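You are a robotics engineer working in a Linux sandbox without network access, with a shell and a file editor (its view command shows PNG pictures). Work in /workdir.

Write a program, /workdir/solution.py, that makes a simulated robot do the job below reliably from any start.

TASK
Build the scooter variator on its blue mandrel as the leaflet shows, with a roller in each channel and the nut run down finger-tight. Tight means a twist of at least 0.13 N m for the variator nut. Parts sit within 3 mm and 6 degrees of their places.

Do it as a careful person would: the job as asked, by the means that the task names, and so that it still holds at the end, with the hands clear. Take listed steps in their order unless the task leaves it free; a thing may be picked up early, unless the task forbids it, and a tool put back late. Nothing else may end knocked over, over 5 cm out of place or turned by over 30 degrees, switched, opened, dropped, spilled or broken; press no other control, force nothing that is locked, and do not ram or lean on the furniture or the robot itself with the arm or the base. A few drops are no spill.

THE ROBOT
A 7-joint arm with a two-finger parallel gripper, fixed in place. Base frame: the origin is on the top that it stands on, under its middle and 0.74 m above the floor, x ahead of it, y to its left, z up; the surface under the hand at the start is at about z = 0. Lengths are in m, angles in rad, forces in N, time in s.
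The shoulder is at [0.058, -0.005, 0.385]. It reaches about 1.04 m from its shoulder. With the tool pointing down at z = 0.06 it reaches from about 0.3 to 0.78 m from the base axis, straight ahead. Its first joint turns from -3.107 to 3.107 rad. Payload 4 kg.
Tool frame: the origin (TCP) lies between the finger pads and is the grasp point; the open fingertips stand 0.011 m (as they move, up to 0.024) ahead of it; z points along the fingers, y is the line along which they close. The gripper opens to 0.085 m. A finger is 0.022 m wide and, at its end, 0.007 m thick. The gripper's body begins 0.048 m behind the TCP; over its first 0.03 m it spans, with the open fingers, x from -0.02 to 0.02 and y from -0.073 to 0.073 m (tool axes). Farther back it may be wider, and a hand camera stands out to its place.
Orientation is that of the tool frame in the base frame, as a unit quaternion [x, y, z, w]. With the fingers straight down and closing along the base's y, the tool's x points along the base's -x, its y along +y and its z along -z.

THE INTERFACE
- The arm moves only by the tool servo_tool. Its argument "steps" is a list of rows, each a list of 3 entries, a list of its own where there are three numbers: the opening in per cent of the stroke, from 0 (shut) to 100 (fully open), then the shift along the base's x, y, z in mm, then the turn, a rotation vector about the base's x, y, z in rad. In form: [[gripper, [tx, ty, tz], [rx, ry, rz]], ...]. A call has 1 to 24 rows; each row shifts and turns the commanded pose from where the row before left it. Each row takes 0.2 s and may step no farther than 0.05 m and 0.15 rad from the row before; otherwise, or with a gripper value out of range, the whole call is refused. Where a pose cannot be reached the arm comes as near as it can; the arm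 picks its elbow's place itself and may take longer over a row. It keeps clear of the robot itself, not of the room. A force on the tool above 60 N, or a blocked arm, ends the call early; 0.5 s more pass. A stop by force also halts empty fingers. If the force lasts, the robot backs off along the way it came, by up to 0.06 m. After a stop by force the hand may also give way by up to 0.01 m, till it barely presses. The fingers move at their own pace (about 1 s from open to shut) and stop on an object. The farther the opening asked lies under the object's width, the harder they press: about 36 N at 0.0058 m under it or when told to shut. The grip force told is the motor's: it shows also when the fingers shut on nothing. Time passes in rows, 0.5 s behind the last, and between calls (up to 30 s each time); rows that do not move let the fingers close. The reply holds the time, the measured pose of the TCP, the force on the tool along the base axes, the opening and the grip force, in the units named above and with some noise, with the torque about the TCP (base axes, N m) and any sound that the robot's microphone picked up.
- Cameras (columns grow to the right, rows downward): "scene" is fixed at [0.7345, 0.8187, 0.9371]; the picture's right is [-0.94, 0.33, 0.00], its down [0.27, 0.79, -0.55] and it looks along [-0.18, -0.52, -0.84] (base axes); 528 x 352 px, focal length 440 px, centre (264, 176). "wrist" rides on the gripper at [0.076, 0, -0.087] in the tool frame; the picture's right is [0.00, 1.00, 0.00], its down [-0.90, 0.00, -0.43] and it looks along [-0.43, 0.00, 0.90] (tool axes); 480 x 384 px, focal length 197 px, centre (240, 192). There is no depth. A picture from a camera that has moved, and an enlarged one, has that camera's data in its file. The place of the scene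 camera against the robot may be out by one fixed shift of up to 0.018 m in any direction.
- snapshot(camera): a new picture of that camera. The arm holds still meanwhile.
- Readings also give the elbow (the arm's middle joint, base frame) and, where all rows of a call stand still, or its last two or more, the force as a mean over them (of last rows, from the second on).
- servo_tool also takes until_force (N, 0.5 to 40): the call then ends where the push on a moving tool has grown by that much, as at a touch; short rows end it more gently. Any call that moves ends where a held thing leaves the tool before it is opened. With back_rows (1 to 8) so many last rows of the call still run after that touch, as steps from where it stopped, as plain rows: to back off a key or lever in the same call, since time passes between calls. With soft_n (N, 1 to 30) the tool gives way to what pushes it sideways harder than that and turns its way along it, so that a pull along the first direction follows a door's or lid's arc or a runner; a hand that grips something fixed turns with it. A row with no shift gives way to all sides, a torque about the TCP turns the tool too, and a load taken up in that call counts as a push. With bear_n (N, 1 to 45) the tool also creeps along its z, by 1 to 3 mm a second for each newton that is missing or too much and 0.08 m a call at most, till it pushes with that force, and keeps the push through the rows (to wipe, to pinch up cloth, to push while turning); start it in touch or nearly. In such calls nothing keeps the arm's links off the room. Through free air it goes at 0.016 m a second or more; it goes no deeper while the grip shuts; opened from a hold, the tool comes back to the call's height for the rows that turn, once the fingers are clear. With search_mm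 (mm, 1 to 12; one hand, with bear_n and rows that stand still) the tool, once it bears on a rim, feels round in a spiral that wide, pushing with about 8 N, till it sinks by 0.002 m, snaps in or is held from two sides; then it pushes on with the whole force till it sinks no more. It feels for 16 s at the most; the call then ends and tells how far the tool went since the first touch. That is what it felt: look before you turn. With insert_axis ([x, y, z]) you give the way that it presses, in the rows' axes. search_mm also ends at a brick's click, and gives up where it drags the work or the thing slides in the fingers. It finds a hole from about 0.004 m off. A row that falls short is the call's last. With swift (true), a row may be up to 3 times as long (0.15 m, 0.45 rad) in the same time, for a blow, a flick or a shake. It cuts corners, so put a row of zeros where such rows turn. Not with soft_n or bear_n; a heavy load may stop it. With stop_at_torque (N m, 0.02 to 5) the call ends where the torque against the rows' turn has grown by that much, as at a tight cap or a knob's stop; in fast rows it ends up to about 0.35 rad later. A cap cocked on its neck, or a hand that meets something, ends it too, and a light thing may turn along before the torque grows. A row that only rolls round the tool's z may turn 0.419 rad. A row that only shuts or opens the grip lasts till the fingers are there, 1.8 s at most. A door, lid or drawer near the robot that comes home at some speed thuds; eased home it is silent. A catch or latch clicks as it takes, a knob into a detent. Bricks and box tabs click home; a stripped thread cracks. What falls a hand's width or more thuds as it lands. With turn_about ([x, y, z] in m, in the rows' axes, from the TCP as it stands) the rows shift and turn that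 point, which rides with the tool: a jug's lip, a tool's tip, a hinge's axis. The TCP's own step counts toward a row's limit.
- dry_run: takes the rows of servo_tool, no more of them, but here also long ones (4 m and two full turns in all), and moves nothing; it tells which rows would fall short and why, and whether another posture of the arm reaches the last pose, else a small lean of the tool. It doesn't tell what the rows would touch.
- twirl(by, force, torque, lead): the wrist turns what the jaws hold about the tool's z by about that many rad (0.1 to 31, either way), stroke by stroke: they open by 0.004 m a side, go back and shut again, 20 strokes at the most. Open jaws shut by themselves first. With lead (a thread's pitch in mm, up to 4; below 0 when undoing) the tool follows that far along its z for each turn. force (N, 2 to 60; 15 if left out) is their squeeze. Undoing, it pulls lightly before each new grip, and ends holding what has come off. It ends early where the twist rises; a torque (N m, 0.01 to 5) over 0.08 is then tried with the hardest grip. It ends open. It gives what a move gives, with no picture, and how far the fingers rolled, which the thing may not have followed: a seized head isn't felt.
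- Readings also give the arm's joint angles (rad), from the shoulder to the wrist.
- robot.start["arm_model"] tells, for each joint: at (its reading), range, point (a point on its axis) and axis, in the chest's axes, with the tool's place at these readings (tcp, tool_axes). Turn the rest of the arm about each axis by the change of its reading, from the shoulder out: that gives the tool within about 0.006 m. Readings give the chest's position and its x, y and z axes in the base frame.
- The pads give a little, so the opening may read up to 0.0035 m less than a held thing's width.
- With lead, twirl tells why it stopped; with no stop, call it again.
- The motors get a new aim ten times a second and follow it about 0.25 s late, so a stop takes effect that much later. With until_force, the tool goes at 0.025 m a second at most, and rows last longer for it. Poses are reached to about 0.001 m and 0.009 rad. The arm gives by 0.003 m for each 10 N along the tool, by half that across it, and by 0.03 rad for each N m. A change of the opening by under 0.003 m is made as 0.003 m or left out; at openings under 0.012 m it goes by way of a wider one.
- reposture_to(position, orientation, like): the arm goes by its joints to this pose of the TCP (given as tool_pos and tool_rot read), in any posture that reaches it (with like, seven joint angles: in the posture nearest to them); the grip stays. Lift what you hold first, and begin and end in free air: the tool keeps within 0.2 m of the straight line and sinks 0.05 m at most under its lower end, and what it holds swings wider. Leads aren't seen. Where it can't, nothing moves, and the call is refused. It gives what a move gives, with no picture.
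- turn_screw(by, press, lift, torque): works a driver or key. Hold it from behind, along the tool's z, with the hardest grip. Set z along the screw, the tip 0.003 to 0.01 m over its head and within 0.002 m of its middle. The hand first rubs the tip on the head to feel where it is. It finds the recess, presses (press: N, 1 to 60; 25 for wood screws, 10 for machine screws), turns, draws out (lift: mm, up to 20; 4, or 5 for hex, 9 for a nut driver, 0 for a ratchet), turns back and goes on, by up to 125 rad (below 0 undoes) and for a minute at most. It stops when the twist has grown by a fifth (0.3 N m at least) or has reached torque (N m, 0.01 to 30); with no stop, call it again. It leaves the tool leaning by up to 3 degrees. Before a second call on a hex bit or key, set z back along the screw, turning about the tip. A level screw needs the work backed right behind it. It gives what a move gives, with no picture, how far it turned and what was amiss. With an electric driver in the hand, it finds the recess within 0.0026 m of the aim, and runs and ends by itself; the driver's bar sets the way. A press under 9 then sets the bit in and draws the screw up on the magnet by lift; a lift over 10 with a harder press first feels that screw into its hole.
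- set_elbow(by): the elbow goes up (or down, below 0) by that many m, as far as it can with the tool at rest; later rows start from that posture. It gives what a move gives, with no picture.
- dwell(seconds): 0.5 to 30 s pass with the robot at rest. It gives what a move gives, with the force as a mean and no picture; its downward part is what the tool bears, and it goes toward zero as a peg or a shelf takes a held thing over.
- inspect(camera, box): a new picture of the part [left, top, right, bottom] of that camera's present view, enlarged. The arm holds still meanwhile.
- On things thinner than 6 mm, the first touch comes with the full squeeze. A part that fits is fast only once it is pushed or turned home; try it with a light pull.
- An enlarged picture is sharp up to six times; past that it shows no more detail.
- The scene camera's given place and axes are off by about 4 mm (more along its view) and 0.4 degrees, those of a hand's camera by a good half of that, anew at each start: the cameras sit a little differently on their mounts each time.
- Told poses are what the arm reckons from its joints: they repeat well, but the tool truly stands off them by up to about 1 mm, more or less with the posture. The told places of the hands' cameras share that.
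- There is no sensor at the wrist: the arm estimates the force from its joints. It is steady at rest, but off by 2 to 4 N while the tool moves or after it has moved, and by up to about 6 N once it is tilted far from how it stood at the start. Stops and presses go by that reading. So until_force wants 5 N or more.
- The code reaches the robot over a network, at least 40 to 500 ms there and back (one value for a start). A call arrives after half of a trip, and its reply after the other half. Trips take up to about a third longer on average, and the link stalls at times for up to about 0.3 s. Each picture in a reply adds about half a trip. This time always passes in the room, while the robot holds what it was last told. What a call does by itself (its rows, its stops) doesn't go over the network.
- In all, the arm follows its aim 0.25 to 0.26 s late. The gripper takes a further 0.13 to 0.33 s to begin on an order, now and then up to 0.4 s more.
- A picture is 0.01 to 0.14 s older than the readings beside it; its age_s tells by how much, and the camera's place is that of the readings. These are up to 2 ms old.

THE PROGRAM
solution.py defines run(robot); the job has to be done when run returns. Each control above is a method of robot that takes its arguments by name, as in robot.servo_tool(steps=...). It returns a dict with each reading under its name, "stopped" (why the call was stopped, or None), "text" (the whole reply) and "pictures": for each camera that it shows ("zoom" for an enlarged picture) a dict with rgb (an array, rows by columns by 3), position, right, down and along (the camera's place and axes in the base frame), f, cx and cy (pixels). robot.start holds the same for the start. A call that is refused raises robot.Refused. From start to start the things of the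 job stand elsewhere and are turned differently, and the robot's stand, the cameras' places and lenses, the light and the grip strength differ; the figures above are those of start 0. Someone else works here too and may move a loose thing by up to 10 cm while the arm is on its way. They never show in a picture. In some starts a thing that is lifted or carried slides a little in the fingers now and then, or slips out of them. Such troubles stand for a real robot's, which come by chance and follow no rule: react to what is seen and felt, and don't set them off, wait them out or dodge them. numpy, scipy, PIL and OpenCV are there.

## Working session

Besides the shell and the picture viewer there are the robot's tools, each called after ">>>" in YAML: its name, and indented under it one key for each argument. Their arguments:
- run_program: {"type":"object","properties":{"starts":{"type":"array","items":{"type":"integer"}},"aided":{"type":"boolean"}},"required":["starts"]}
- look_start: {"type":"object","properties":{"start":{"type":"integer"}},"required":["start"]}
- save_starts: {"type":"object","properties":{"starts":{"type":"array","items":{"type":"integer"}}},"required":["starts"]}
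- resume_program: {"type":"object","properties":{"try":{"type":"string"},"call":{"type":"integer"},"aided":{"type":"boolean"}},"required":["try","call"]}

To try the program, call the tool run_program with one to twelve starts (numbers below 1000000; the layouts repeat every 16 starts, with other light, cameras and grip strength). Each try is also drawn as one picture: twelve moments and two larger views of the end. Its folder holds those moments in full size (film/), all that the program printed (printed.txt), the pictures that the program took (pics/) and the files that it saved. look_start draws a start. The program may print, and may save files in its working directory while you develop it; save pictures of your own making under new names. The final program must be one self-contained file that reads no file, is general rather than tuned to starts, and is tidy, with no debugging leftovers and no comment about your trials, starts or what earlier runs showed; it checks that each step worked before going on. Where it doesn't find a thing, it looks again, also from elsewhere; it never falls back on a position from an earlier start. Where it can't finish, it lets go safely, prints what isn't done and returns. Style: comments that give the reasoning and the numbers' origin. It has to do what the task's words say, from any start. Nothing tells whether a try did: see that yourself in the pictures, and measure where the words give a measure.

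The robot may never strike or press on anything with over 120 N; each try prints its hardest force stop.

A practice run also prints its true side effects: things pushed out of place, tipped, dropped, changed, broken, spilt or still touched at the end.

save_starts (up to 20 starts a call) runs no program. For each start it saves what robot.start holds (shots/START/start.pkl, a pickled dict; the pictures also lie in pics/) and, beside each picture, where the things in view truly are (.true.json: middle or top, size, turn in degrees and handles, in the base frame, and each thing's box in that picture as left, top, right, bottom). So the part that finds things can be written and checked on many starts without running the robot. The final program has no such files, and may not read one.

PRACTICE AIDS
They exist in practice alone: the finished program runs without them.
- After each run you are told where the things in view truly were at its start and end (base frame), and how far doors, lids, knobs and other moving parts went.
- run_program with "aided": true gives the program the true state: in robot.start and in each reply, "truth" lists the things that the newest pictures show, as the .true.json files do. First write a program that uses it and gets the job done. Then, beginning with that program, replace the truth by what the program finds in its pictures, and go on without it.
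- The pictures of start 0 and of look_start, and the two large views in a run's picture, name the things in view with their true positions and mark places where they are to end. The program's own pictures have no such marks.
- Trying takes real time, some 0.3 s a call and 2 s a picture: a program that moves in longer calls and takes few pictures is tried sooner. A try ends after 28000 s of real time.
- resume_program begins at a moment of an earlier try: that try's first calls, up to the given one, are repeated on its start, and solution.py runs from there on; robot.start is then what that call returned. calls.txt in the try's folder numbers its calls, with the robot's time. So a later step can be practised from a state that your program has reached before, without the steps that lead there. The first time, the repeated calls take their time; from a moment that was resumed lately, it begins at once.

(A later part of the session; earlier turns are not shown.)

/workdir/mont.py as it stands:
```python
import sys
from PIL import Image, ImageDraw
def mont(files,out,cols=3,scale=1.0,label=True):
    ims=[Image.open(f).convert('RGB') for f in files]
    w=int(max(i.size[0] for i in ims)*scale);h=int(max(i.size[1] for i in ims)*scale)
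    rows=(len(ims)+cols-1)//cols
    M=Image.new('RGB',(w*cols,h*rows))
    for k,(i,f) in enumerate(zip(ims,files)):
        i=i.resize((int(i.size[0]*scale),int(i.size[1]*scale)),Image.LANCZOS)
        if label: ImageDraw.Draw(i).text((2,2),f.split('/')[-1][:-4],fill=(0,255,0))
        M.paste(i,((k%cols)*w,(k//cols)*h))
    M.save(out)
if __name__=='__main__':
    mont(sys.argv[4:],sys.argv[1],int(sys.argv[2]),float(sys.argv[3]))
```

```bash
cd /workdir && cat src/80_job.py
```

```text
# ---------------------------------------------------------------------------------------------
# The job
# ---------------------------------------------------------------------------------------------

# How high over the bench each part's underside sits when it is built in: the mandrel's shoulder
# and then the parts' lengths. The sliding face goes round the boss.
SEATS = {DOG: 0.0245, FINNED: 0.034, SHIM: 0.065, BOSS: 0.067, SLIDING: 0.067, RAMP: 0.098,
         COLLAR: 0.115, WASHER: 0.127, NUT: 0.1365}
NUT_TRAVEL = 0.007       # from the start of the thread, where the nut comes to rest, to the washer
# In the sliding face's frame: a roller at the inner end of its channel, and a guide on its post.
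ROLLER_SEAT = Pose([0.0277, 0.0075, 0.021], turn([np.pi / 2, 0, 0]))
GUIDE_SEAT = Pose([0.04715, 0, 0.0269])
ON_SHAFT = (0.0005, 0.0005, 0.0003, 0.002, 0.002, 0.05)      # spreads of a fit
ALONG_SHAFT = (0.0005, 0.0005, 0.003, 0.01, 0.01, 0.1)
IN_POCKET = (0.001, 0.001, 0.002, 0.05, 0.05, 0.05)
THREAD_PITCH = 1.25      # mm; from the turns that it takes to the washer
NUT_TORQUE = 0.25        # N m; about twice the 0.13 that is asked for


class Job(Hand):
    """The steps of the leaflet."""

    def __init__(self, robot):
        super().__init__(robot)
        self.bias = np.zeros(3)      # from where the shaft is seen to where it is felt

    def find_mandrel(self):
        """Looks for the blue plate, first where the scene camera is aimed."""
        scene = told_camera(self.arm.robot.start["pictures"]["scene"])
        azimuth = self.arm.polar(scene.p - scene.R[:, 2] * scene.p[2] / scene.R[2, 2])[1]
        for swing in (0, 0.4, -0.4, -0.8, 0.8, 0.2, -0.2, -1.2, 1.2):
            R = tool_axes(azimuth + swing, 12 * DEG)
            tool = Pose(self.arm.at_polar(0.46, azimuth + swing, 0.52) - R @ CAMERA_AT, R)
            if not self.within_reach(tool):
                continue
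            with suppress(Setback):
                self.travel(tool)
            picture, cell = self.eye.wide(), 0.002
            self.bench.chroma = BENCH_CHROMA
            self.bench.learn_colour([picture], (0.2, 0.12, 0.08))
            origin = picture.camera.p[:2] - 250 * cell
            colour = picture.on_grid(picture.chroma - self.bench.chroma, origin, cell, 500, 0.009)
            blue = ndimage.binary_closing(Bench.hues(colour)["blue"], iterations=6)
            labels, count = ndimage.label(blue)
            fits = []
            for label in range(1, count + 1):
                cells = np.argwhere(labels == label)[:, ::-1].astype(np.float32)
                if 0.005 < len(cells) * cell ** 2 < 0.014:         # the plate covers 0.011 m^2
                    guess = upright([*(origin + np.array(cv2.minAreaRect(cells)[0]) * cell), 0])
                    if picture.shows(drum(guess.p, 0.05, 0.03)).all():
                        fits += [refine([picture], MANDREL, pose, (0.01, 0.01, 0.01, 0.01, 0.01, 1))
                                 for pose in search(picture, MANDREL, spun(MANDREL, guess), 0.015)]
            fit = best_fit(fits)
            dbg('mandrel', picture, fit, (), len(fits))  # dbg
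            if fit and fit.share > SURE:
                return upright(fit.pose.p * LEVEL, fit.pose.yaw)
        raise GiveUp("the mandrel wasn't found")

    def map_bench(self, pictures):
        self.bench.sightings = []
        for picture in pictures:
            picture.camera = picture.told @ self.eye.mount
            self.bench.sight(picture, self.bodies())
        self.bench.chart(pictures, self.bodies())

    def calibrate_camera(self):
        """Looks at the mandrel with the hand turned every way, from near and far."""
        azimuth, pictures, fits = self.arm.polar(self.mandrel.p)[1], [], []
        aim = self.mandrel.p + MANDREL.middle
        views = ((0, 25, 0.27), (70, 25, 0.35), (140, 0, 0.28), (100, 0, 0.22), (0, 0, 0.35),
                 (0, -15, 0.22), (-100, 0, 0.22), (-140, 0, 0.28), (-70, 25, 0.35), (0, 10, 0.23))
        for swing, tilt, distance in views:
            R = tool_axes(azimuth + swing * DEG, tilt * DEG)
            tool = Pose(aim - R @ (CAMERA_AT + distance * self.eye.told.R[:, 2]), R)
            if self.crowding(tool, STROKE, self.obstacles()) > 0 or not self.within_reach(tool):
                continue
            with suppress(Setback):
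                self.travel(tool)
            picture = self.eye.close(aim, 0.085)
            fit = best_fit([refine([picture], MANDREL, pose, (0.01, 0.01, 0.01, 0.01, 0.01, 0.1))
                            for pose in search(picture, MANDREL, [self.mandrel], 0.02)])
            dbg('calib', picture, fit, (), '')  # dbg
            if fit and fit.share > SURE:
                pictures.append(picture)
                fits.append(fit)
        if len(fits) < 4:
            raise GiveUp("the mandrel can't be made out")
        self.eye.mount, self.mandrel = calibrate(pictures, fits)
        log('mount', self.eye.mount.p / MM, Rotation.from_matrix(self.eye.mount.R).as_rotvec() / MM, 'mandrel', self.mandrel.p / MM, self.mandrel.yaw / DEG, len(fits))  # dbg

    def get_bearings(self):
        self.mandrel = self.find_mandrel()
        pictures = self.sweep(self.arm.polar(self.mandrel.p)[1], 55 * DEG)
        self.bench.learn_colour(pictures, (0.08, 0.08))
        self.map_bench(pictures)
        self.calibrate_camera()
        self.map_bench(pictures)
        dbg_map(self)  # dbg

    def identify(self, sighting):
        """The fit of the small part that was sighted, or None."""
        unlike = partial(misfit, features=sighting.features)
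        for part in sorted((ROLLER, GUIDE, BOSS, COLLAR, NUT), key=unlike):
            if unlike(part) < 16 and (found := self.examine(part, sighting, 0.0)):
                return found[0]
        return None

    def move_aside(self, fit):
        """Returns whether the part could be taken and set down where there is room."""
        grip = self.choose_grip(fit, lambda grip: 0.0)
        if grip:
            self.take(fit, grip)
            self.put_aside()
        return bool(grip)

    def make_room(self):
        """The stack will overhang the plate: small parts that it would box in are moved first."""
        stack = [(part, upright(self.mandrel.p + SEATS[part] * UP))
                 for part in (FINNED, SLIDING, RAMP)]
        for sighting in self.bench.near(self.mandrel.p, STACK + 0.045):
            with suppress(Setback):
                if fit := self.identify(sighting):
                    self.built = stack
                    later = self.choose_grip(fit, lambda grip: 0.0)
                    self.built = []
                    log('ROOM', fit.part.name, flat_distance(fit.middle, self.mandrel.p) / MM, later and later.turn_over)  # dbg
                    if not later or later.turn_over == 0:
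                        self.move_aside(fit)
            self.recover()

    def free(self, fit):
        """Moves the nearest small neighbour of a part that the fingers can't get at."""
        left_at, self.left_at = self.left_at, None
        for sighting in self.bench.near(fit.middle, fit.part.radius + 0.07):
            with suppress(Setback):
                if flat_distance(sighting.p, fit.middle) < fit.part.radius + 0.004:
                    sighting.setbacks += 2       # its own; a twin with more room comes first
                elif (neighbour := self.identify(sighting)) and self.move_aside(neighbour):
                    break
            self.recover()
        self.left_at = left_at

    def follow_turn(self, pictures):
        """The sliding face and the ramp plate turn freely on the shaft: measures how they stand."""
        centre = self.mandrel.p
        load = [(self.held.part, self.arm.tool @ self.held.pose)] if self.held else []
        for part in filter(self.pose_of, (RAMP, SLIDING)):
            others = [(other, pose) for other, pose in self.fixed() if other is not part]
            covered = others + load
            yaws, spread = self.pose_of(part).yaw + np.arange(-6, 6.1, 1.5) * DEG, ON_SHAFT
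            if part is RAMP and self.pose_of(GUIDE):     # guides cover its notches and tie it on
                yaws, spread = [self.pose_of(SLIDING).yaw], (*ON_SHAFT[:5], 0.002)
            at = [*centre[:2], self.mandrel.p[2] + SEATS[part]]
            fit = best_fit([refine(pictures, part, upright(at, yaw), spread, covered, (4, 3, 2))
                            for yaw in yaws])
            dbg('turn', pictures[-1], fit, covered, wrap(fit.pose.yaw - self.pose_of(part).yaw) / DEG, (fit.pose.p - self.mandrel.p) / MM)  # dbg
            if fit.share > SURE:
                centre = fit.pose.p
                self.built = [*others[1:], (part, upright(centre, fit.pose.yaw))]

    def leaflet_yaw(self):
        """The leaflet's view from above has one post over the middle of the plate's far side."""
        across = self.mandrel.R[:, 1]
        return bearing(across * np.sign(across @ (self.mandrel.p - self.arm.shoulder)))

    def seats(self, part):
        """The poses in which the part may be built in next."""
        if part in (ROLLER, GUIDE):
            angles = range(30, 360, 60) if part is ROLLER else range(0, 360, 120)
            seats = [self.pose_of(SLIDING) @ upright([0, 0, 0], angle * DEG)
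                     @ (ROLLER_SEAT if part is ROLLER else GUIDE_SEAT) for angle in angles]
            return [seat for seat in seats if all(flat_distance(seat.p, pose.p) > 0.015
                                                  for other, pose in self.built if other is part)]
        if part is SLIDING:
            yaws = self.leaflet_yaw() + np.arange(3) * 120 * DEG
        elif part is RAMP:
            yaws = self.pose_of(SLIDING).yaw + np.arange(3) * 120 * DEG
        else:
            yaws = self.mandrel.yaw + np.arange(11, 360, 30) * DEG
        # Washer and nut have only 1 mm of play, about the arm's own error. So the shaft's place is
        # taken from the ramp plate, as last seen from where the hand is now.
        axis = (self.pose_of(RAMP) or self.mandrel).p
        return [upright([*axis[:2], self.mandrel.p[2] + SEATS[part]], yaw) for yaw in yaws]

    def placings(self, part, held, width):
        """For a part held so: (cost, its seat, the tool's pose to let go in), best first."""
        options = []
        for seat in self.seats(part):
            if part is ROLLER:
                # The fingers are too wide for the channel: they stop 1.5 mm over its ribs and as
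                # far from the hub, and the roller drops in.
                outward, tools = seat.R[:, 0], []
                tips = seat.apply(part.middle) + 0.0028 * outward + 0.0025 * UP
                for swing in (0, np.pi):
                    tool = fingertips_at(tips, seat.yaw + swing, 0.0, width)
                    off = (tips - (tool @ held).apply(part.middle)) * LEVEL
                    tools.append(tool.shifted(off - min(off @ outward, 0.001) * outward))
            else:
                tools = [seat @ held.inverse()]
            for tool in tools:
                points, fall = self.mandrel.local(tool.apply(hand_points(width))), 0.0
                points = points[np.hypot(points[:, 0], points[:, 1]) < 0.02]
                # The palm must not come down on the shaft; the part slides the rest of the way.
                while len(points) and MANDREL.distance(points + fall * UP).min() < 0.0012:
                    fall += 0.002
                tool = tool.shifted((fall + 0.002 * (fall > 0)) * UP)
                cost = self.crowding(tool, width + 0.005, []) + self.awkwardness(tool) + 10 * fall
                stretched = self.arm.posture(tool.shifted(0.1 * UP)) is None
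                if stretched or (fall and part in (ROLLER, GUIDE)):
                    cost = np.inf
                options.append((cost, seat, tool))
        return sorted(options, key=lambda option: option[0])

    def fetch(self, part):
        """Ends holding the part so that it can be built in."""
        for _ in range(5):
            fit, picture = self.find(part)
            pose, rails = righted(part, fit.pose), self.rails_under(fit, picture)

            def further(grip):
                held = grip.tool.inverse() @ pose
                if part is NUT and abs(tool_angles(grip.tool.R)[1]) > 1 * DEG:
                    return np.inf        # it is run down by turning about the tool's own axis
                if part in self.rests and not rails:
                    return np.inf        # held by its very edge, it would swing on the shaft
                # In the fingers, a guide shows its place better from the slot's side.
                blind = part is GUIDE and held.R[0, 0] < 0
                return self.placings(part, held, grip.width)[0][0] + 0.6 * blind

            grip = self.choose_grip(fit, further, rails)
            if not grip:
                self.free(fit)
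                raise Setback("there is no room for the fingers")
            self.take(fit, grip)
            if grip.turn_over is None:
                return
            self.put_aside()
        raise Setback("it doesn't come to lie right")

    def rails_under(self, fit, picture):
        """Shim and washer lie on two rails, which the fingers have to stay beside."""
        if fit.part not in (SHIM, WASHER) or abs(fit.pose.p[2] - REST_HEIGHT) > 0.002:
            return []
        cover = [(fit.part, fit.pose)]
        guesses = spun(REST, upright(fit.pose.p * LEVEL))
        rest = best_fit([refine([picture], REST, pose, ON_BENCH, cover)
                         for pose in search(picture, REST, guesses, 0.003, cover)])
        if not rest:
            raise Setback("its rails can't be made out")
        dbg('rest', picture, rest, cover, rest.pose.yaw / DEG)  # dbg
        self.rests[fit.part] = fit.pose.p, [(REST, rest.pose)]
        return [(REST, rest.pose)]

    def put_in(self):
        """Lowers the held part into its place. Returns that place."""
        part, on_shaft = self.held.part, self.held.part in SEATS
        _, seat, tool = min(
            self.placings(part, self.held.pose, self.grip.width),
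            key=lambda option: option[0] + 5 * flat_distance(option[1].p, self.arm.aim.p))
        entry = self.mandrel.p[2] + MANDREL.height if on_shaft else seat.p[2] + 0.015
        nudge = self.bias * on_shaft

        def at_height(tool, z):
            return tool.shifted(UP * (z - (tool @ self.held.pose).p[2]))

        def remoteness(tool):
            here = self.arm.aim
            return np.linalg.norm(tool.R - here.R) + 100 * flat_distance(tool.p, here.p)

        self.travel(at_height(tool, entry + 0.012))
        for attempt in range(5):
            picture = self.look_in_hand()
            if self.pose_of(SLIDING):
                self.follow_turn([picture, self.eye.close(self.mandrel.p + 0.1 * UP, 0.06)])
            _, seat, placing = min(self.placings(part, self.held.pose, self.grip.width),
                                   key=lambda option: remoteness(option[2]))
            # A ring that has missed the shaft was tipped up on the side where the shaft is. With
            # no such hint, the aim goes round from the third try on. The arm errs by about 1 mm.
            lean, grope = (self.arm.tool @ self.held.pose).R[:, 2] * LEVEL, 0.0
            if attempt and on_shaft and np.linalg.norm(lean) > 1.3 * DEG:
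                nudge = nudge - 0.0008 * unit(lean)
            elif attempt > 1:
                grope = 0.001 * heading(attempt * 2.5)
            tool = placing.shifted(nudge + grope)
            force = TOUCH if part is NUT else min(10 + 3 * attempt, 20) + 5 * (part is GUIDE)
            self.go(at_height(tool, entry + 0.005))
            if (part is GUIDE and not self.pose_of(GUIDE)
                    and self.lower(at_height(tool, entry - 0.0055), force) < 0.0015):
                # Once on its post, the first guide turns the sliding face to match the notch.
                lag = wrap(self.pose_of(RAMP).yaw - self.pose_of(SLIDING).yaw, RAMP.period)
                tool = tool.turned(lag * UP, self.mandrel.p)
                self.go(at_height(tool, entry - 0.0065))
            # What can be led all the way is pressed on its seat; the arm gives 2 mm at 7 N.
            press = 0.002 * ((tool @ self.held.pose).p[2] < seat.p[2] + 1e-4)
            left = self.lower(tool.shifted(-press * UP), force) - press
            log('  reached', ((self.arm.tool @ self.held.pose).p[2] - seat.p[2]) / MM, 'over seat; left', left / MM)  # dbg
            if left < 0.002 + 0.002 * (part is NUT):
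                if part is GUIDE:
                    self.turn_back(tool)
                elif on_shaft:
                    self.learn_bias(part, tool.p - placing.p, self.arm.tool.p - tool.p)
                return seat
            self.go(at_height(self.arm.aim, entry + 0.012), step=0.01)
        raise Setback("it won't go into its place")

    def learn_bias(self, part, nudge, pull):
        """A bore has 0.3 mm of play, so the shaft pulls the hand to where it truly stands. Not
        all of the pull is taken over, since the arm also misses by 0.3 mm in free air."""
        self.bias = (nudge + 0.7 * pull) * LEVEL
        if part is RAMP:         # from now on the aim goes by the stack as it is seen
            self.bias -= (self.pose_of(SLIDING).p - self.mandrel.p) * LEVEL
        log('  bias', self.bias / MM)  # dbg

    def turn_back(self, tool):
        """Each touch turns the sliding face a little. The seated guide leads it back."""
        post = bearing((tool @ self.held.pose).p - self.pose_of(SLIDING).p)
        drift = wrap(post - self.leaflet_yaw(), SLIDING.period)
        log('  drift', drift / DEG)  # dbg
        if abs(drift) > 1.2 * DEG:       # a millimetre at the post; less is lost in the play
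            self.go(tool.turned(-drift * UP, self.mandrel.p))

    def back_off(self):
        """Straight up till the fingertips are over the shaft."""
        self.rise(MANDREL.height + 0.045, step=0.015)

    def check(self, part, seat):
        """Looks for the part in its seat, from aslant, where height shows, and if need be from a
        second side. A roller or guide may be in any free seat. Returns its pose if it is there."""
        middle, small = seat.apply(part.middle), part in (ROLLER, GUIDE)
        side = seat.yaw + np.pi - self.arm.polar(middle)[1] if small else 0.0
        spread = IN_POCKET if small else ALONG_SHAFT
        for swing in (0, 1.2, -1.2):
            try:
                self.view(middle, (20 if part is ROLLER else 35) * DEG, 0.24, side + swing)
            except Setback:
                continue
            picture, fits = self.eye.close(middle, part.radius + 0.02), []
            if small:
                self.follow_turn([picture, self.eye.close(self.mandrel.p + 0.1 * UP, 0.06)])
            for place in self.seats(part) if small else [seat]:
                lifts = [0] if part is ROLLER else np.arange(-3, 21, 1.5)
                guesses = [place.shifted(UP * lift * MM) for lift in lifts]
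                if not small:
                    guesses = [turned for guess in guesses for turned in spun(part, guess)]
                fits += [(refine([picture], part, guess, spread, self.fixed()), place)
                         for guess in search(picture, part, guesses, 0.001, self.fixed())]
            if fits: dbg('check', picture, max(fits, key=lambda pair: pair[0].worth)[0], self.fixed(), np.array([self.bench.hue_share(picture, f, self.fixed()) for f, _ in fits][:3]))  # dbg
            # An empty channel has edges much like a roller's, and a hub like the shim's, but not
            # their hue. The thin shim fills about a third of its outline with it.
            fits = [(fit, place) for fit, place in fits if fit.share > SURE
                    and self.bench.hue_share(picture, fit, self.fixed()) > 0.15]
            if fits:
                fit, place = max(fits, key=lambda pair: pair[0].worth)
                log('  off', (fit.middle - place.apply(part.middle)) / MM, fit.pose.yaw / DEG)  # dbg
                if np.linalg.norm(fit.middle - place.apply(part.middle)) < 0.003:
                    return upright(place.p, fit.pose.yaw) if part in (SLIDING, RAMP) else place
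        return None

    def recover(self):
        """Sets down what is still held, or else frees the fingers, and goes up."""
        for _ in range(3):
            with suppress(Setback):
                if self.held and self.holding():
                    self.back_off()
                    self.put_aside()
                elif self.held:
                    # The first place to look for what has slipped out is right below.
                    self.left_at = self.arm.tool.p * LEVEL
                    if flat_distance(self.left_at, self.mandrel.p) > 0.07:
                        self.bench.expect(self.held.part, self.left_at, 1e-3)
                    self.held = None
                if not self.arm.opening:
                    self.arm.set_width(max(self.arm.width + 0.006, 0.02))
                self.back_off()
                return self.arm.set_width(STROKE)
        raise GiveUp("the arm can't get clear")

    def build_in(self, part):
        self.left_at = None
        for attempt in range(10):
            log('==', part.name, attempt, 't', self.arm.reading['time'])  # dbg
            try:
                self.fetch(part)
                seat = self.put_in()
                self.let_go()
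                self.left_at = seat.p
            except Setback as setback:
                print(f"{part.name}: {setback}")
                log('SETBACK', setback, 'at', self.arm.tool.p / MM)  # dbg
                # What slips out over the mandrel may well have fallen into its place.
                here, seat, slipped = self.arm.tool.p, None, self.held and not self.holding()
                if slipped and flat_distance(here, self.mandrel.p) < BY_STACK:
                    seat = min(self.seats(part), key=lambda seat: flat_distance(seat.p, here))
            self.recover()
            place = seat and self.check(part, seat)
            if place:
                return self.built.append((part, place))
        raise GiveUp(f"the {part.name} couldn't be built in")

    def run_nut_down(self):
        """Turns the nut till the twist has risen to the torque in two goes in a row, and makes
        sure that this was on the washer."""
        start = self.built.pop()[1]
        home, left = start.shifted(-NUT_TRAVEL * UP), NUT_TRAVEL
        width = GRIP_WIDTHS[NUT] * MM + 0.008
        for _ in range(3):
            tight, yaw = 0, self.arm.polar(home.p)[1]
            with suppress(Setback):
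                self.arm.set_width(width)
                tips = home.p + FINGER_FLOORS[NUT][0] * MM * UP
                self.travel(fingertips_at(tips + 0.03 * UP, yaw, 0.0, width))
                for _ in range(8):
                    yaw = tool_angles(self.arm.aim.R)[0]
                    if self.lower(fingertips_at(tips + left * UP, yaw, 0.0, width)) > 0.002:
                        raise Setback("the fingers met something")
                    reply = self.arm.call("twirl", by=15.0, force=15.0, torque=NUT_TORQUE,
                                          lead=THREAD_PITCH)
                    log('twirl', reply['time'], np.array(reply['tool_pos']) / MM, reply['fingers rolled'], reply['stopped'])  # dbg
                    left = max(left - reply["fingers rolled"] / (2 * np.pi) * THREAD_PITCH * MM, 0)
                    tight = tight + 1 if "torque asked" in (reply["stopped"] or "") else 0
                    if tight == 2:
                        break
            self.recover()
            if tight == 2 and self.check(NUT, home):
                return self.built.append((NUT, home))
        raise GiveUp("the nut doesn't go down tight")

    def stand_clear(self):
        """Ends with empty fingers, high over the bench."""
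        with suppress(Setback, GiveUp, self.arm.robot.Refused):
            if self.mandrel:
                self.recover()
            self.rise(TRAVEL_HEIGHTS[1])


ORDER = [DOG, FINNED, SHIM, BOSS, SLIDING, *[ROLLER] * 6, RAMP, *[GUIDE] * 3, COLLAR, WASHER, NUT]


def run(robot):
    job, steps = Job(robot), [f"fit the {part.name}" for part in ORDER] + ["run the nut down"]
    try:
        job.get_bearings()
        job.make_room()
        for part in ORDER:
            job.build_in(part)
            steps.pop(0)
        job.run_nut_down()
        print("The variator is built and its nut is tight.")
    except (GiveUp, robot.Refused) as reason:
        print(f"Not finished: {reason}. Still to do: {', '.join(steps)}.")
    finally:
        job.stand_clear()
```

```bash
cd /workdir && cat src/40_vision.py; cat dev/hooks.py dev/case.py dev/sub.py
```

```text
# ---------------------------------------------------------------------------------------------
# Pictures, and fitting parts to them
# ---------------------------------------------------------------------------------------------

DIRECTIONS = 12     # edge directions are told apart in steps of 15 degrees


def told_camera(raw):
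    axes = np.column_stack([raw["right"], raw["down"], raw["along"]])
    return Pose(raw["position"], Rotation.from_matrix(axes).as_matrix())


class Picture:
    """A picture of the hand camera, with the hand's pose and opening at that moment."""

    def __init__(self, raw, tool, width, mount):
        self.rgb = raw["rgb"].astype(np.float32)
        self.told = told_camera(raw)
        self.camera = self.told @ mount
        self.f, self.centre = raw["f"], np.array([raw["cx"], raw["cy"]]) - 0.5
        self.size = np.array(self.rgb.shape[1::-1])
        self.tool, self.width = tool, width

    def project(self, points):
        local = self.camera.local(points)
        return self.centre + self.f * local[..., :2] / np.maximum(local[..., 2:], 1e-3)

    def ray(self, pixel):
        return unit(self.camera.R @ np.r_[(np.asarray(pixel) - self.centre) / self.f, 1.0])

    def on_plane(self, pixel, z):
        ray = self.ray(pixel)
        return self.camera.p + ray * (z - self.camera.p[2]) / min(ray[2], -0.05)

    def pixel_size(self, point):
        return self.camera.local(point)[2] / self.f

    def on_grid(self, image, origin, cell, cells, z):
        """An image of this picture's size, laid on a level grid at height z; 0 outside the view."""
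        lens = np.array([[self.f, 0, self.centre[0]], [0, self.f, self.centre[1]], [0, 0, 1]])
        corner = np.array([*origin, z]) - self.camera.p
        H = lens @ self.camera.R.T @ np.column_stack([[cell, 0, 0], [0, cell, 0], corner])
        laid = cv2.warpPerspective(image.astype(np.float32), H, (cells, cells),
                                   flags=cv2.INTER_LINEAR | cv2.WARP_INVERSE_MAP)
        index = np.arange(cells)
        laid[H[2, 0] * index + H[2, 1] * index[:, None] + H[2, 2] < 0.01] = 0    # behind the lens
        return laid

    def silhouette(self, bodies):
        """The pixels covered by these convex bodies, each given by points on it."""
        mask = np.zeros(self.rgb.shape[:2], np.uint8)
        for points in bodies:
            if self.camera.local(points)[:, 2].min() > 0.005:
                pixels = np.round(self.project(points)).astype(np.int32)
                cv2.fillConvexPoly(mask, cv2.convexHull(pixels), 1)
        return mask > 0

    def shows(self, points, border=4):
        """Which points lie in the frame and not behind the hand."""
        points = np.atleast_2d(points)
        pixels = self.project(points)
        seen = ((pixels > border) & (pixels < self.size - 1 - border)).all(-1)
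        start = self.tool.local(points)
        way = self.tool.local(self.camera.p) - start
        way[np.abs(way) < 1e-9] = 1e-9
        for low, high in hand_boxes(self.width)[:9]:
            a, b = (low - 0.0008 - start) / way, (high + 0.0008 - start) / way
            enter, leave = np.minimum(a, b).max(-1), np.maximum(a, b).min(-1)
            seen &= ~((enter < leave) & (leave > 0) & (enter < 1))
        return seen

    @cached_property
    def smooth(self):
        return cv2.GaussianBlur(self.rgb, (0, 0), 1.0)

    @cached_property
    def gradient(self):
        """Per pixel and colour, the change per pixel to the right and downward."""
        return np.dstack([cv2.Sobel(self.smooth, cv2.CV_32F, 1, 0) / 8,
                          cv2.Sobel(self.smooth, cv2.CV_32F, 0, 1) / 8])

    @cached_property
    def noise(self):
        """Most of any picture is flat, so the median gradient is its grain."""
        return max(float(np.median(np.linalg.norm(self.gradient, axis=2))), 0.4)

    @cached_property
    def edge_maps(self):
        """For each direction of the normal, how surely a pixel lies on such an edge (0 to 1)."""
        right, down = self.gradient[..., :3], self.gradient[..., 3:]
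        xx, yy, xy = (right * right).sum(2), (down * down).sum(2), (right * down).sum(2)
        strength, angle = np.sqrt(xx + yy), 0.5 * np.arctan2(2 * xy, xx - yy)
        rows, columns = np.indices(strength.shape, np.float32)
        ridge = np.ones(strength.shape, bool)
        for side in (-1, 1):
            ridge &= strength >= cv2.remap(strength, columns + side * np.cos(angle),
                                           rows + side * np.sin(angle), cv2.INTER_LINEAR)
        sure = ridge * np.clip((strength / self.noise - 2) / 2.5, 0, 1)
        return [(sure * (np.abs(wrap(angle - k * np.pi / DIRECTIONS, np.pi)) < 0.3))
                .astype(np.float32) for k in range(DIRECTIONS)]

    @cached_property
    def chroma(self):
        """log(red / green) and log(blue / green), which light and shade leave alone."""
        log = np.log(cv2.GaussianBlur(self.rgb, (0, 0), 0.8) + 4)
        return log[..., [0, 2]] - log[..., [1]]


def visible_edges(picture, part, pose, others=()):
    """The part's edge points that the picture can show, and their tangents, in the part's frame.
    others are (part, pose) pairs that may stand in the way."""
    eye = pose.local(picture.camera.p)
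    points, tangents = part.outline(eye)
    keep = picture.shows(pose.apply(points))
    points, tangents = points[keep], tangents[keep]
    toward = unit(eye - points)
    keep = np.abs((toward * tangents).sum(1)) < 0.97
    sight = points[:, None] + toward[:, None] * np.geomspace(0.0006, 0.15, 28)[:, None]
    keep &= part.distance(sight).min(1) > -0.0001
    if others:
        sight = pose.apply(points[:, None] + toward[:, None] * np.arange(1, 140, 1.5)[:, None] * MM)
        for other, where in others:
            keep &= other.distance(where.local(sight)).min(1) > 0.0002
    return points[keep], tangents[keep]


def edge_normals(picture, pose, points, tangents):
    pixels = picture.project(pose.apply(points))
    along = unit(picture.project(pose.apply(points + 1e-4 * tangents)) - pixels)
    return pixels, along[:, ::-1] * [-1, 1]


def match_edges(picture, pixels, normals, reach):
    """Along each normal, the offset of the likeliest edge within reach pixels, and its weight."""
    steps = np.arange(-reach - 0.5, reach + 0.6, 0.5)
    at = (pixels[:, None] + steps[:, None] * normals[:, None]).astype(np.float32)
    right, down = (cv2.remap(np.ascontiguousarray(picture.gradient[..., k:k + 3]), at[..., 0],
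                             at[..., 1], cv2.INTER_CUBIC) for k in (0, 3))
    nx, ny = normals[:, 0, None, None], normals[:, 1, None, None]
    across = np.linalg.norm(right * nx + down * ny, axis=2)
    along = np.linalg.norm(down * nx - right * ny, axis=2)[:, 1:-1]
    before, here, after = across[:, :-2], across[:, 1:-1], across[:, 2:]
    sure = np.clip((here / picture.noise - 1.8) / 2.5, 0, 1)
    sure *= (here >= before) & (here >= after) & (along < 0.6 * here)
    best = np.argmax(sure * here ** 0.3 * np.exp(-(steps[1:-1] / reach) ** 2), axis=1)
    index = np.arange(len(best)), best
    bend = np.minimum(before[index] - 2 * here[index] + after[index], -1e-6)
    peak = np.clip(0.5 * (before[index] - after[index]) / bend, -1, 1)
    return steps[1:-1][best] + 0.5 * peak, sure[index]


class Fit:
    """A part's pose with the share of its visible edges that were found, and their worth: the
    length of the edges found less 0.6 of those missed, to weigh rival poses and parts."""

    def __init__(self, part, pose, share=0.0, worth=-np.inf):
        self.part, self.pose, self.share, self.worth = part, pose, share, worth

    @property
    def middle(self):
        return self.pose.apply(self.part.middle)


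def refine(pictures, part, pose, spread, others=(), reaches=(6, 4, 3, 2, 2), prior=None):
    """Moves the pose till the part's edges lie on the pictures'. spread says how far it may
    leave prior (the starting pose if none): along x, y, z and about them."""
    prior = pose if prior is None else prior
    stiffness = 1 / np.array(spread, float)
    edges = [visible_edges(picture, part, pose, others) for picture in pictures]
    views = [(picture, *edge) for picture, edge in zip(pictures, edges) if len(edge[0]) > 10]
    if not views:
        return Fit(part, pose)
    for reach in reaches:
        middle = pose.apply(part.middle)
        rows = [np.diag(stiffness)]
        wanted = [stiffness * np.r_[prior.apply(part.middle) - middle,
                                    Rotation.from_matrix(prior.R @ pose.R.T).as_rotvec()]]
        terms = []
        for picture, points, tangents in views:
            pixels, normals = edge_normals(picture, pose, points, tangents)
            offsets, sure = match_edges(picture, pixels, normals, reach)
            world = pose.apply(points)
            local = picture.camera.local(world)
            slope = np.column_stack([normals, -(normals * local[:, :2]).sum(1) / local[:, 2]])
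            slope = slope @ picture.camera.R.T * picture.f / local[:, 2:]
            # Neighbouring edge points err alike, so a picture counts as 60 points of 0.5 pixels.
            terms.append((np.hstack([slope, np.cross(world - middle, slope)]), offsets,
                          sure * 60 / max(len(sure), 60) / 0.5 ** 2))
        slope, offsets, weights = (np.concatenate(column) for column in zip(*terms))
        step = np.zeros(6)
        for _ in range(4):
            root = np.sqrt(weights / (1 + ((offsets - slope @ step) / (0.3 * reach)) ** 2))
            step = np.linalg.lstsq(np.vstack([*rows, slope * root[:, None]]),
                                   np.concatenate([*wanted, offsets * root]), rcond=None)[0]
        pose = pose.turned(step[3:], middle).shifted(step[:3])
    found = total = 0.0
    for picture, points, tangents in views:
        offsets, sure = match_edges(picture, *edge_normals(picture, pose, points, tangents), 3)
        found += (sure * np.exp(-(offsets / 1.8) ** 4)).sum()
        total += len(sure)
    return Fit(part, pose, found / total, (found - 0.6 * (total - found)) * part.spacing)


def search(picture, part, guesses, reach, others=(), keep=3, within=True):
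    """Slides each guessed pose over the picture by up to reach (m), level with the bench.
    Returns the few poses whose edges match best. within masks the pixels that count."""
    middle = guesses[0].apply(part.middle)
    size = picture.pixel_size(middle)
    shrink = max(int(round(0.0005 / size)), 1)       # cells of about half a millimetre
    span = int(reach / size / shrink) + 1
    maps = []
    for edges in picture.edge_maps:
        cells = cv2.dilate(edges * within, np.ones((shrink + 1,) * 2))[::shrink, ::shrink]
        maps.append(np.pad(cv2.GaussianBlur(cells, (0, 0), 0.7), span))
    windows = np.lib.stride_tricks.sliding_window_view(np.array(maps), (2 * span + 1,) * 2, (1, 2))
    results = []
    for guess in guesses:
        points, tangents = visible_edges(picture, part, guess, others)
        if len(points) < 10:
            continue
        pixels, normals = edge_normals(picture, guess, points, tangents)
        bins = np.round(np.arctan2(normals[:, 1], normals[:, 0]) / np.pi * DIRECTIONS).astype(int)
        column, row = np.minimum(np.round(pixels / shrink).astype(int),
                                 np.array(windows.shape[2:0:-1]) - 1).T
        score = windows[bins % DIRECTIONS, row, column].sum(0) - 0.25 * len(points)
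        centre = guess.apply(part.middle)
        for _ in range(2):
            v, u = np.unravel_index(np.argmax(score), score.shape)
            pixel = picture.project(centre) + (np.array([u, v]) - span) * shrink
            shift = picture.on_plane(pixel, centre[2]) - centre
            results.append((score[v, u], guess.shifted(shift)))
            score[max(v - 3, 0):v + 4, max(u - 3, 0):u + 4] = -np.inf
    return [pose for _, pose in sorted(results, key=lambda result: -result[0])[:keep]]


def spun(part, pose, period=None):
    """The pose turned about the vertical in steps that move the part's rim by about 1.5 mm."""
    period = part.period if period is None else period
    count = max(int(period * part.radius / 0.0015), 1)
    return [pose.turned(UP * period * k / count, pose.apply(part.middle)) for k in range(count)]


def best_fit(fits):
    return max(fits, key=lambda fit: fit.worth, default=None)


def calibrate(pictures, fits):
    """Finds how the camera truly sits on the hand from views of the mandrel from all round.
    fits are its poses in the single pictures. Returns the mount and the mandrel's pose."""
    matches = []
    for picture, fit in zip(pictures, fits):
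        points, tangents = visible_edges(picture, MANDREL, fit.pose)
        # The plate's rounded edges shift with the view; screws, shoulder and shaft don't.
        sharp = points[:, 2] > 0.0095
        pixels, normals = edge_normals(picture, fit.pose, points[sharp], tangents[sharp])
        offsets, sure = match_edges(picture, pixels, normals, 2.5)
        good = sure > 0.5
        matches.append((points[sharp][good], (pixels + offsets[:, None] * normals)[good],
                        normals[good]))

    def unpack(x):
        return Pose(x[:3] * MM, turn(x[3:6] * MM)), upright(x[6:9] * MM, x[9] * MM)

    def residuals(x):
        mount, mandrel = unpack(x)
        errors = [x[:3] / 3, x[3:6] / 4]      # the data sheet's few mm and mrad
        for picture, (points, pixels, normals) in zip(pictures, matches):
            picture.camera = picture.told @ mount
            errors.append(((picture.project(mandrel.apply(points)) - pixels) * normals).sum(1))
        return np.concatenate(errors)

    start = np.r_[np.zeros(6), fits[0].pose.p / MM, fits[0].pose.yaw / MM]
    solution = least_squares(residuals, start, loss="soft_l1").x
    residuals(solution)
    return unpack(solution)


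class Eye:
    """The hand camera. told is its place on the hand as the readings give it; mount leads from
    there to where it truly sits."""

    def __init__(self, arm):
        self.arm, self.raw = arm, arm.reading["pictures"]["wrist"]
        self.mount, self.told, self.places = Pose(np.zeros(3)), None, []
        self.note_place(self.raw)

    def note_place(self, raw):
        """The readings of tool and camera scatter against each other by 0.3 mm, which is all the
        play that a bore has. So the camera's place is the median over all pictures."""
        place = self.arm.tool.inverse() @ told_camera(raw)
        self.places.append([place.p, Rotation.from_matrix(place.R).as_rotvec()])
        position, rotvec = np.median(self.places, 0)
        self.told = Pose(position, turn(rotvec))

    def take(self, box):
        raw = self.arm.call("inspect", camera="wrist", box=box)["pictures"]["zoom"]
        self.note_place(raw)
        return Picture(raw, told_camera(raw) @ self.told.inverse(), self.arm.width, self.mount)

    def wide(self):
        """The part of the view that the open fingers leave free."""
        return self.take([105, 0, 375, 216])

    def close(self, point, radius):
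        """An enlarged picture of what lies within radius of the point."""
        local = (self.arm.tool @ self.told @ self.mount).local(point)
        centre = np.array([self.raw["cx"], self.raw["cy"]])
        # Boxes keep the frame's 5 : 4; one of 80 x 64 pixels is the sharpest there is.
        half = np.clip(np.ceil(self.raw["f"] * radius / local[2] / 4), 8, 48) * np.array([5, 4])
        pixel = np.round(centre + self.raw["f"] * local[:2] / local[2])
        pixel = np.clip(pixel, half, np.array(self.raw["rgb"].shape[1::-1]) - half)
        return self.take([int(side) for side in (*(pixel - half), *(pixel + half))])


# ---- development hooks ----
import time as _time
_N = [0]
def _fmt(x):
    if isinstance(x, np.ndarray): return '[' + ' '.join('%.1f' % v if abs(v) >= 1 or v == 0 else '%.2f' % v for v in x.ravel()) + ']'
    if isinstance(x, (float, np.floating)): return '%.3g' % x if abs(x) < 100 else '%.0f' % x
    return str(x)
def log(*a):
    with open('log.txt', 'a') as f: f.write(' '.join(_fmt(x) for x in a) + '\n')
def dbg(tag, pic, fit, others, *extra):
    import pickle
    _N[0] += 1
    name = 'd%03d_%s_%s' % (_N[0], tag, fit.part.name.split()[0] if fit else 'none')
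    im = pic.rgb.astype(np.uint8).copy()
    if fit:
        P, T = visible_edges(pic, fit.part, fit.pose, others)
        if len(P):
            px, n = edge_normals(pic, fit.pose, P, T); o, su = match_edges(pic, px, n, 3)
            for u, a, b in zip(px, o, su):
                cv2.circle(im, (int(round(u[0])), int(round(u[1]))), 1, (0, 255, 0) if b > 0.5 and abs(a) < 1.6 else (255, 0, 255), -1)
    cv2.imwrite(name + '.jpg', im[..., ::-1])
    pickle.dump(dict(jpg=cv2.imencode('.png', pic.rgb.astype(np.uint8))[1], told=(pic.told.p, pic.told.R), camera=(pic.camera.p, pic.camera.R), tool=(pic.tool.p, pic.tool.R), f=pic.f, centre=pic.centre, width=pic.width,
                     fit=fit and (fit.part.name, fit.pose.p, fit.pose.R), others=[(p.name, w.p, w.R) for p, w in others]), open(name + '.pkl', 'wb'))
    log(' ', name, *((fit.share, 'at', fit.middle / MM) if fit else ()), *extra)
def dbg_map(job):
    B = job.bench
    im = cv2.applyColorMap((np.sqrt(B.heights / WALL) * 255).astype(np.uint8), cv2.COLORMAP_JET)
    im = cv2.resize(im, None, fx=2, fy=2, interpolation=cv2.INTER_NEAREST)
    for x in B.sightings: cv2.circle(im, tuple(np.round((x.p[:2] - B.ORIGIN) / B.CELL * 2).astype(int).tolist()), int(x.kind.radius / B.CELL * 2), (255, 255, 255), 1)
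    cv2.imwrite('map.png', im[::-1][60:760, 250:880])
    log('sightings', [(s.kind.name.split()[0], int(s.p[0] / MM), int(s.p[1] / MM)) for s in B.sightings])
import pickle as _pk, zlib as _zl, io as _io
_CALLS = [0]
_call0 = Arm.call
def _call(self, control, **a):
    _CALLS[0] += 1
    return _call0(self, control, **a)
Arm.call = _call
_PARTS = {p.name: p for p in LOOKS}
def _plain(p): return (p.p, p.R)
_build0 = Job.build_in
def _build(self, part):
    B = self.bench
    st = dict(calls=_CALLS[0], n=_N[0], opening=self.arm.opening, mandrel=_plain(self.mandrel), built=[(p.name, _plain(w)) for p, w in self.built],
              mount=_plain(self.eye.mount), told=_plain(self.eye.told), raw={k: self.eye.raw[k] for k in ('f', 'cx', 'cy')}, chroma=B.chroma,
              gaps=[g.astype(np.float16) for g in B.gaps], sightings=[s.__dict__ for s in B.sightings])
    open('state_%02d.bin' % len(self.built), 'wb').write(_zl.compress(_pk.dumps(st)))
    log('STATE', len(self.built), 'call', _CALLS[0], 'told %.2f %.2f %.2f' % tuple(self.eye.told.p / MM))
    return _build0(self, part)
Job.build_in = _build
def _resume(start):
    """Goes on from the case in /workdir/cases.json whose time matches."""
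    import json
    cases = json.load(open('/workdir/cases.json'))
    case = min(cases, key=lambda c: abs(c['time'] - start['time']))
    st = _pk.loads(_zl.decompress(open(case['state'], 'rb').read()))
    first = _pk.load(open('/workdir/shots/%d/start.pkl' % (case['start'] % 16), 'rb'))
    for key in ('arm_model', 'chest position'): start.setdefault(key, first[key])
    log('RESUME', case)
    def eye_init(self, arm):
        self.arm, self.raw, self.told, self.mount = arm, dict(st['raw'], rgb=np.zeros((384, 480, 3))), Pose(*st['told']), Pose(*st['mount'])
        self.places = [[self.told.p, Rotation.from_matrix(self.told.R).as_rotvec()]] * 3
    Eye.__init__ = eye_init
    def bearings(self):
        _CALLS[0] = case['call']; _N[0] = 500
        self.arm.opening, self.mandrel = min(100.0, 100 * self.arm.width / STROKE), Pose(*st['mandrel'])
        self.built = [(_PARTS[n], Pose(*w)) for n, w in st['built']]
        B = self.bench; B.chroma = st['chroma']; B.gaps = [g.astype(np.float32) for g in st['gaps']]
        B.heights = Bench.LEVELS[np.minimum((B.gaps[0] <= 0).sum(0), len(Bench.LEVELS) - 1)]
        for d in st['sightings']:
            s = Sighting(0, 0, 0); s.__dict__.update(d); B.sightings.append(s)
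        self.resumed = case
    Job.get_bearings = bearings
    Job.make_room = lambda self: None
    del ORDER[:len(st['built'])]
    if case.get('parts'):
        del ORDER[case['parts']:]
        Job.run_nut_down = lambda self: None
    if case.get('left_at'):
        fetch0 = Job.fetch
        def fetch(self, part):
            if 'left_at' in case:
                self.left_at = np.array(case.pop('left_at')) * [1, 1, 0]
                if flat_distance(self.left_at, self.mandrel.p) > 0.07:
                    self.bench.add(Sighting(self.left_at, np.array(LOOKS[part][:4]), 1e-3))
            return fetch0(self, part)
        Job.fetch = fetch
_run0 = run
def run(robot):
    if robot.start['time'] > 1: _resume(robot.start)
    return _run0(robot)
"python case.py RUN 'log pattern' [parts] -> adds a resume case at the moment of that '== part n t T' line"
import sys,re,json,os
run,pat=sys.argv[1:3]; d='/workdir/runs/'+run
L=open(d+'/log.txt').read().split('\n'); i=next(k for k,l in enumerate(L) if re.search(pat,l))
T=float(L[i].split()[-1]); idx=int([l for l in L[:i+1] if l.startswith('STATE')][-1].split()[1])
calls=[(int(l.split()[0]),float(l.split()[1])) for l in open(d+'/calls.txt') if l[0].isdigit()]
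n,t=[c for c in calls if c[1]<=T+0.51][-1]
slip=[l for l in L[:i] if l.startswith('SETBACK it slipped') or l.startswith('STATE')][-1]
case=dict(run=run,start=int(run.split('start')[1]),call=n,time=t,state='%s/state_%02d.bin'%(d,idx),parts=int(sys.argv[3]) if len(sys.argv)>3 else 0)
if slip.startswith('SET'): case['left_at']=[float(x)/1000 for x in slip.split('[')[1][:-1].split()]
C=json.load(open('/workdir/cases.json')) if os.path.exists('/workdir/cases.json') else []
json.dump([c for c in C if abs(c['time']-t)>0.05]+[case],open('/workdir/cases.json','w')); print(run,'call',n,'t',t)
def sub(p,*pairs):
    p='/workdir/src/'+p; s=open(p).read()
    for a,b in pairs:
        assert a in s,(p,a); s=s.replace(a,b)
    open(p,'w').write(s)
def between(p,a,b,new):
    p='/workdir/src/'+p; s=open(p).read(); i=s.index(a); j=s.index(b,i) if b else len(s)
    open(p,'w').write(s[:i]+new+s[j:])
```

```bash
cd /workdir && grep -v '  go t' runs/041_start163/log.txt | sed -n 12,75p | cut -c1-330
```

```text
sightings [('slide', 541, -160), ('slide', 359, 112), ('roller', 445, -75), ('roller', 550, -110), ('drive', 176, -461), ('drive', 297, -339), ('ramp', 532, 35), ('copper', 500, 180), ('starter', 382, 250), ('washer', 458, 136), ('drive', 305, 4), ('spacer', 506, 397), ('nut', 535, 294), ('slide', 599, 262), ('roller', 665, 147)
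  d011_find_slide 0.927 at [599.9 261.5 8.0] 0.423 []
  grip cost 7.45 yaw/tilt -74.3 25 open 0.033 turn 0 r 0.596
ROOM slide guide 56.5 0
  grip cost 1.51 yaw/tilt 122 -10 open 0.03 turn None r 0.6
  d012_hover_slide 0.896 at [599.8 261.3 8.4] [-0.18 -0.17 0.35]
  lower  miss [0.18 0.37 0.01] [-0.2, -0.7, 4.5]
  closed 18.1 for 18 40.8
  aside [0.46 0.31 0.03] -10
  d013_find_roller 0.844 at [666.1 147.4 10.1] 0.444 []
  grip cost 4.23 yaw/tilt 127 20 open 0.027 turn None r 0.628
ROOM roller 75.9 None
  d014_find_roller 0.809 at [549.7 246.7 10.1] 0.437 []
  grip cost 0.705 yaw/tilt -86.1 20 open 0.027 turn None r 0.548
ROOM roller 89 None
  d015_find_roller 0.773 at [729.5 207.3 10.3] 0.374 []
  d016_locate_roller 0.769 at [729.4 207.2 9.7] True 89.2
  d017_locate_roller 0.769 at [729.4 207.2 9.7] True 89.2
  grip cost 5.24 yaw/tilt -35.4 -5 open 0.0348 turn 0 r 0.703
ROOM roller 96.7 0
  grip cost 0.517 yaw/tilt 39.5 0 open 0.027 turn None r 0.701
  d018_hover_roller 0.912 at [729.6 207.4 11.5] [0.04 0.15 1.2]
  lower  miss [0.41 0.09 0.10] [-0.2, 0.1, 3.6]
  closed 14.9 for 15 40.9
  aside [0.46 0.31 0.03] 0
  lower stopped in row 10: the force on the tool changed by as much  miss [0.02 1.1 3.4] [-1.2, -1.4, 4.5]
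STATE 0 call 154 told 75.81 -0.04 -86.83
== starter dog 0 t 207
  d019_find_starter 0.898 at [382.7 251.4 6.6] 0.518 []
  grip cost 0.516 yaw/tilt -11.8 -3.65 open 0.0574 turn None r 0.407
  d020_hover_starter 0.862 at [382.4 250.9 6.4] [-0.22 -0.43 -0.20]
  lower  miss [0.30 0.44 0.02] [-0.7, -1.0, 0.3]
  closed 44 for 45.4 39.9
SETBACK it slipped out at [381.4 249.4 70.7]
== starter dog 1 t 230
  d021_find_starter 0.885 at [380.7 251.3 6.3] 0.509 []
  grip cost 0.51 yaw/tilt 4.1 -2.96 open 0.0574 turn None r 0.405
  d022_hover_starter 0.85 at [380.6 250.9 6.7] [-0.04 -0.38 0.40]
  lower  miss [0.47 -0.11 0.59] [0.3, -0.5, 1.3]
  closed 44 for 45.4 39.6
  d023_hand_starter 0.838 at [633.3 215.5 163.5] [0.28 -0.04 -0.08] [0.89 0.38 0.65] 
  lower  miss [0.20 0.16 -0.39] [-1.5, -1.4, 0.9]
  reached 53.6 over seat; left -0.39
  bias [0.14 0.11 -0.0]
  d024_check_starter 0.857 at [632.1 215.9 30.7] [0.84 0.84 0.85]
  off [-1.2 0.14 0.99] 20.1
STATE 1 call 203 told 75.82 -0.07 -86.83
== finned drive face 0 t 275
  d025_find_finned 0.977 at [655.1 483.7 15.6] 0.886 [('sliding face', 0.34)]
  grip cost 0.312 yaw/tilt -8.3 10 open 0.0422 turn None r 0.766
  d026_hover_finned 0.968 at [654.8 483.3 15.7] [-0.29 -0.40 0.05]
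  lower  miss [0.11 -0.29 -0.38] [-1.2, 0.4, 3.1]
  closed 29.7 for 30.2 41
  d027_hand_finned 0.95 at [633.3 216.5 175.9] [-0.07 -0.12 -0.25] [0.14 0.12 -0.67] 
  lower  miss [0.61 0.38 0.88] [0.0, 0.6, 1.2]
  reached 24.9 over seat; left 0.881
  bias [0.56 0.38 0.0]
  d028_check_finned 0.962 at [632.8 216.3 50.0] [1.00 1.00 1.00]
  off [-0.38 0.53 0.24] -3.53
STATE 2 call 236 told 75.81 -0.05 -86.82
== copper shim 0 t 333
  d029_find_copper 0.888 at [500.2 181.3 14.8] 0.641 []
  d030_rest_rest 0.818 at [498.2 179.5 7.8] 47
  grip cost 0.944 yaw/tilt 11.3 0 open 0.0422 turn None r 0.476
```

```bash
cd /workdir && ls runs/041_start163/d01[1-9]*.jpg runs/041_start163/d02[0-4]*.jpg; python mont.py /tmp/m.png 4 0.8 $(ls runs/041_start163/d01[1-8]*.jpg)
```

```text
runs/041_start163/d011_find_slide.jpg
runs/041_start163/d012_hover_slide.jpg
runs/041_start163/d013_find_roller.jpg
runs/041_start163/d014_find_roller.jpg
runs/041_start163/d015_find_roller.jpg
runs/041_start163/d016_locate_roller.jpg
runs/041_start163/d017_locate_roller.jpg
runs/041_start163/d018_hover_roller.jpg
runs/041_start163/d019_find_starter.jpg
runs/041_start163/d020_hover_starter.jpg
runs/041_start163/d021_find_starter.jpg
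runs/041_start163/d022_hover_starter.jpg
runs/041_start163/d023_hand_starter.jpg
runs/041_start163/d024_check_starter.jpg
```

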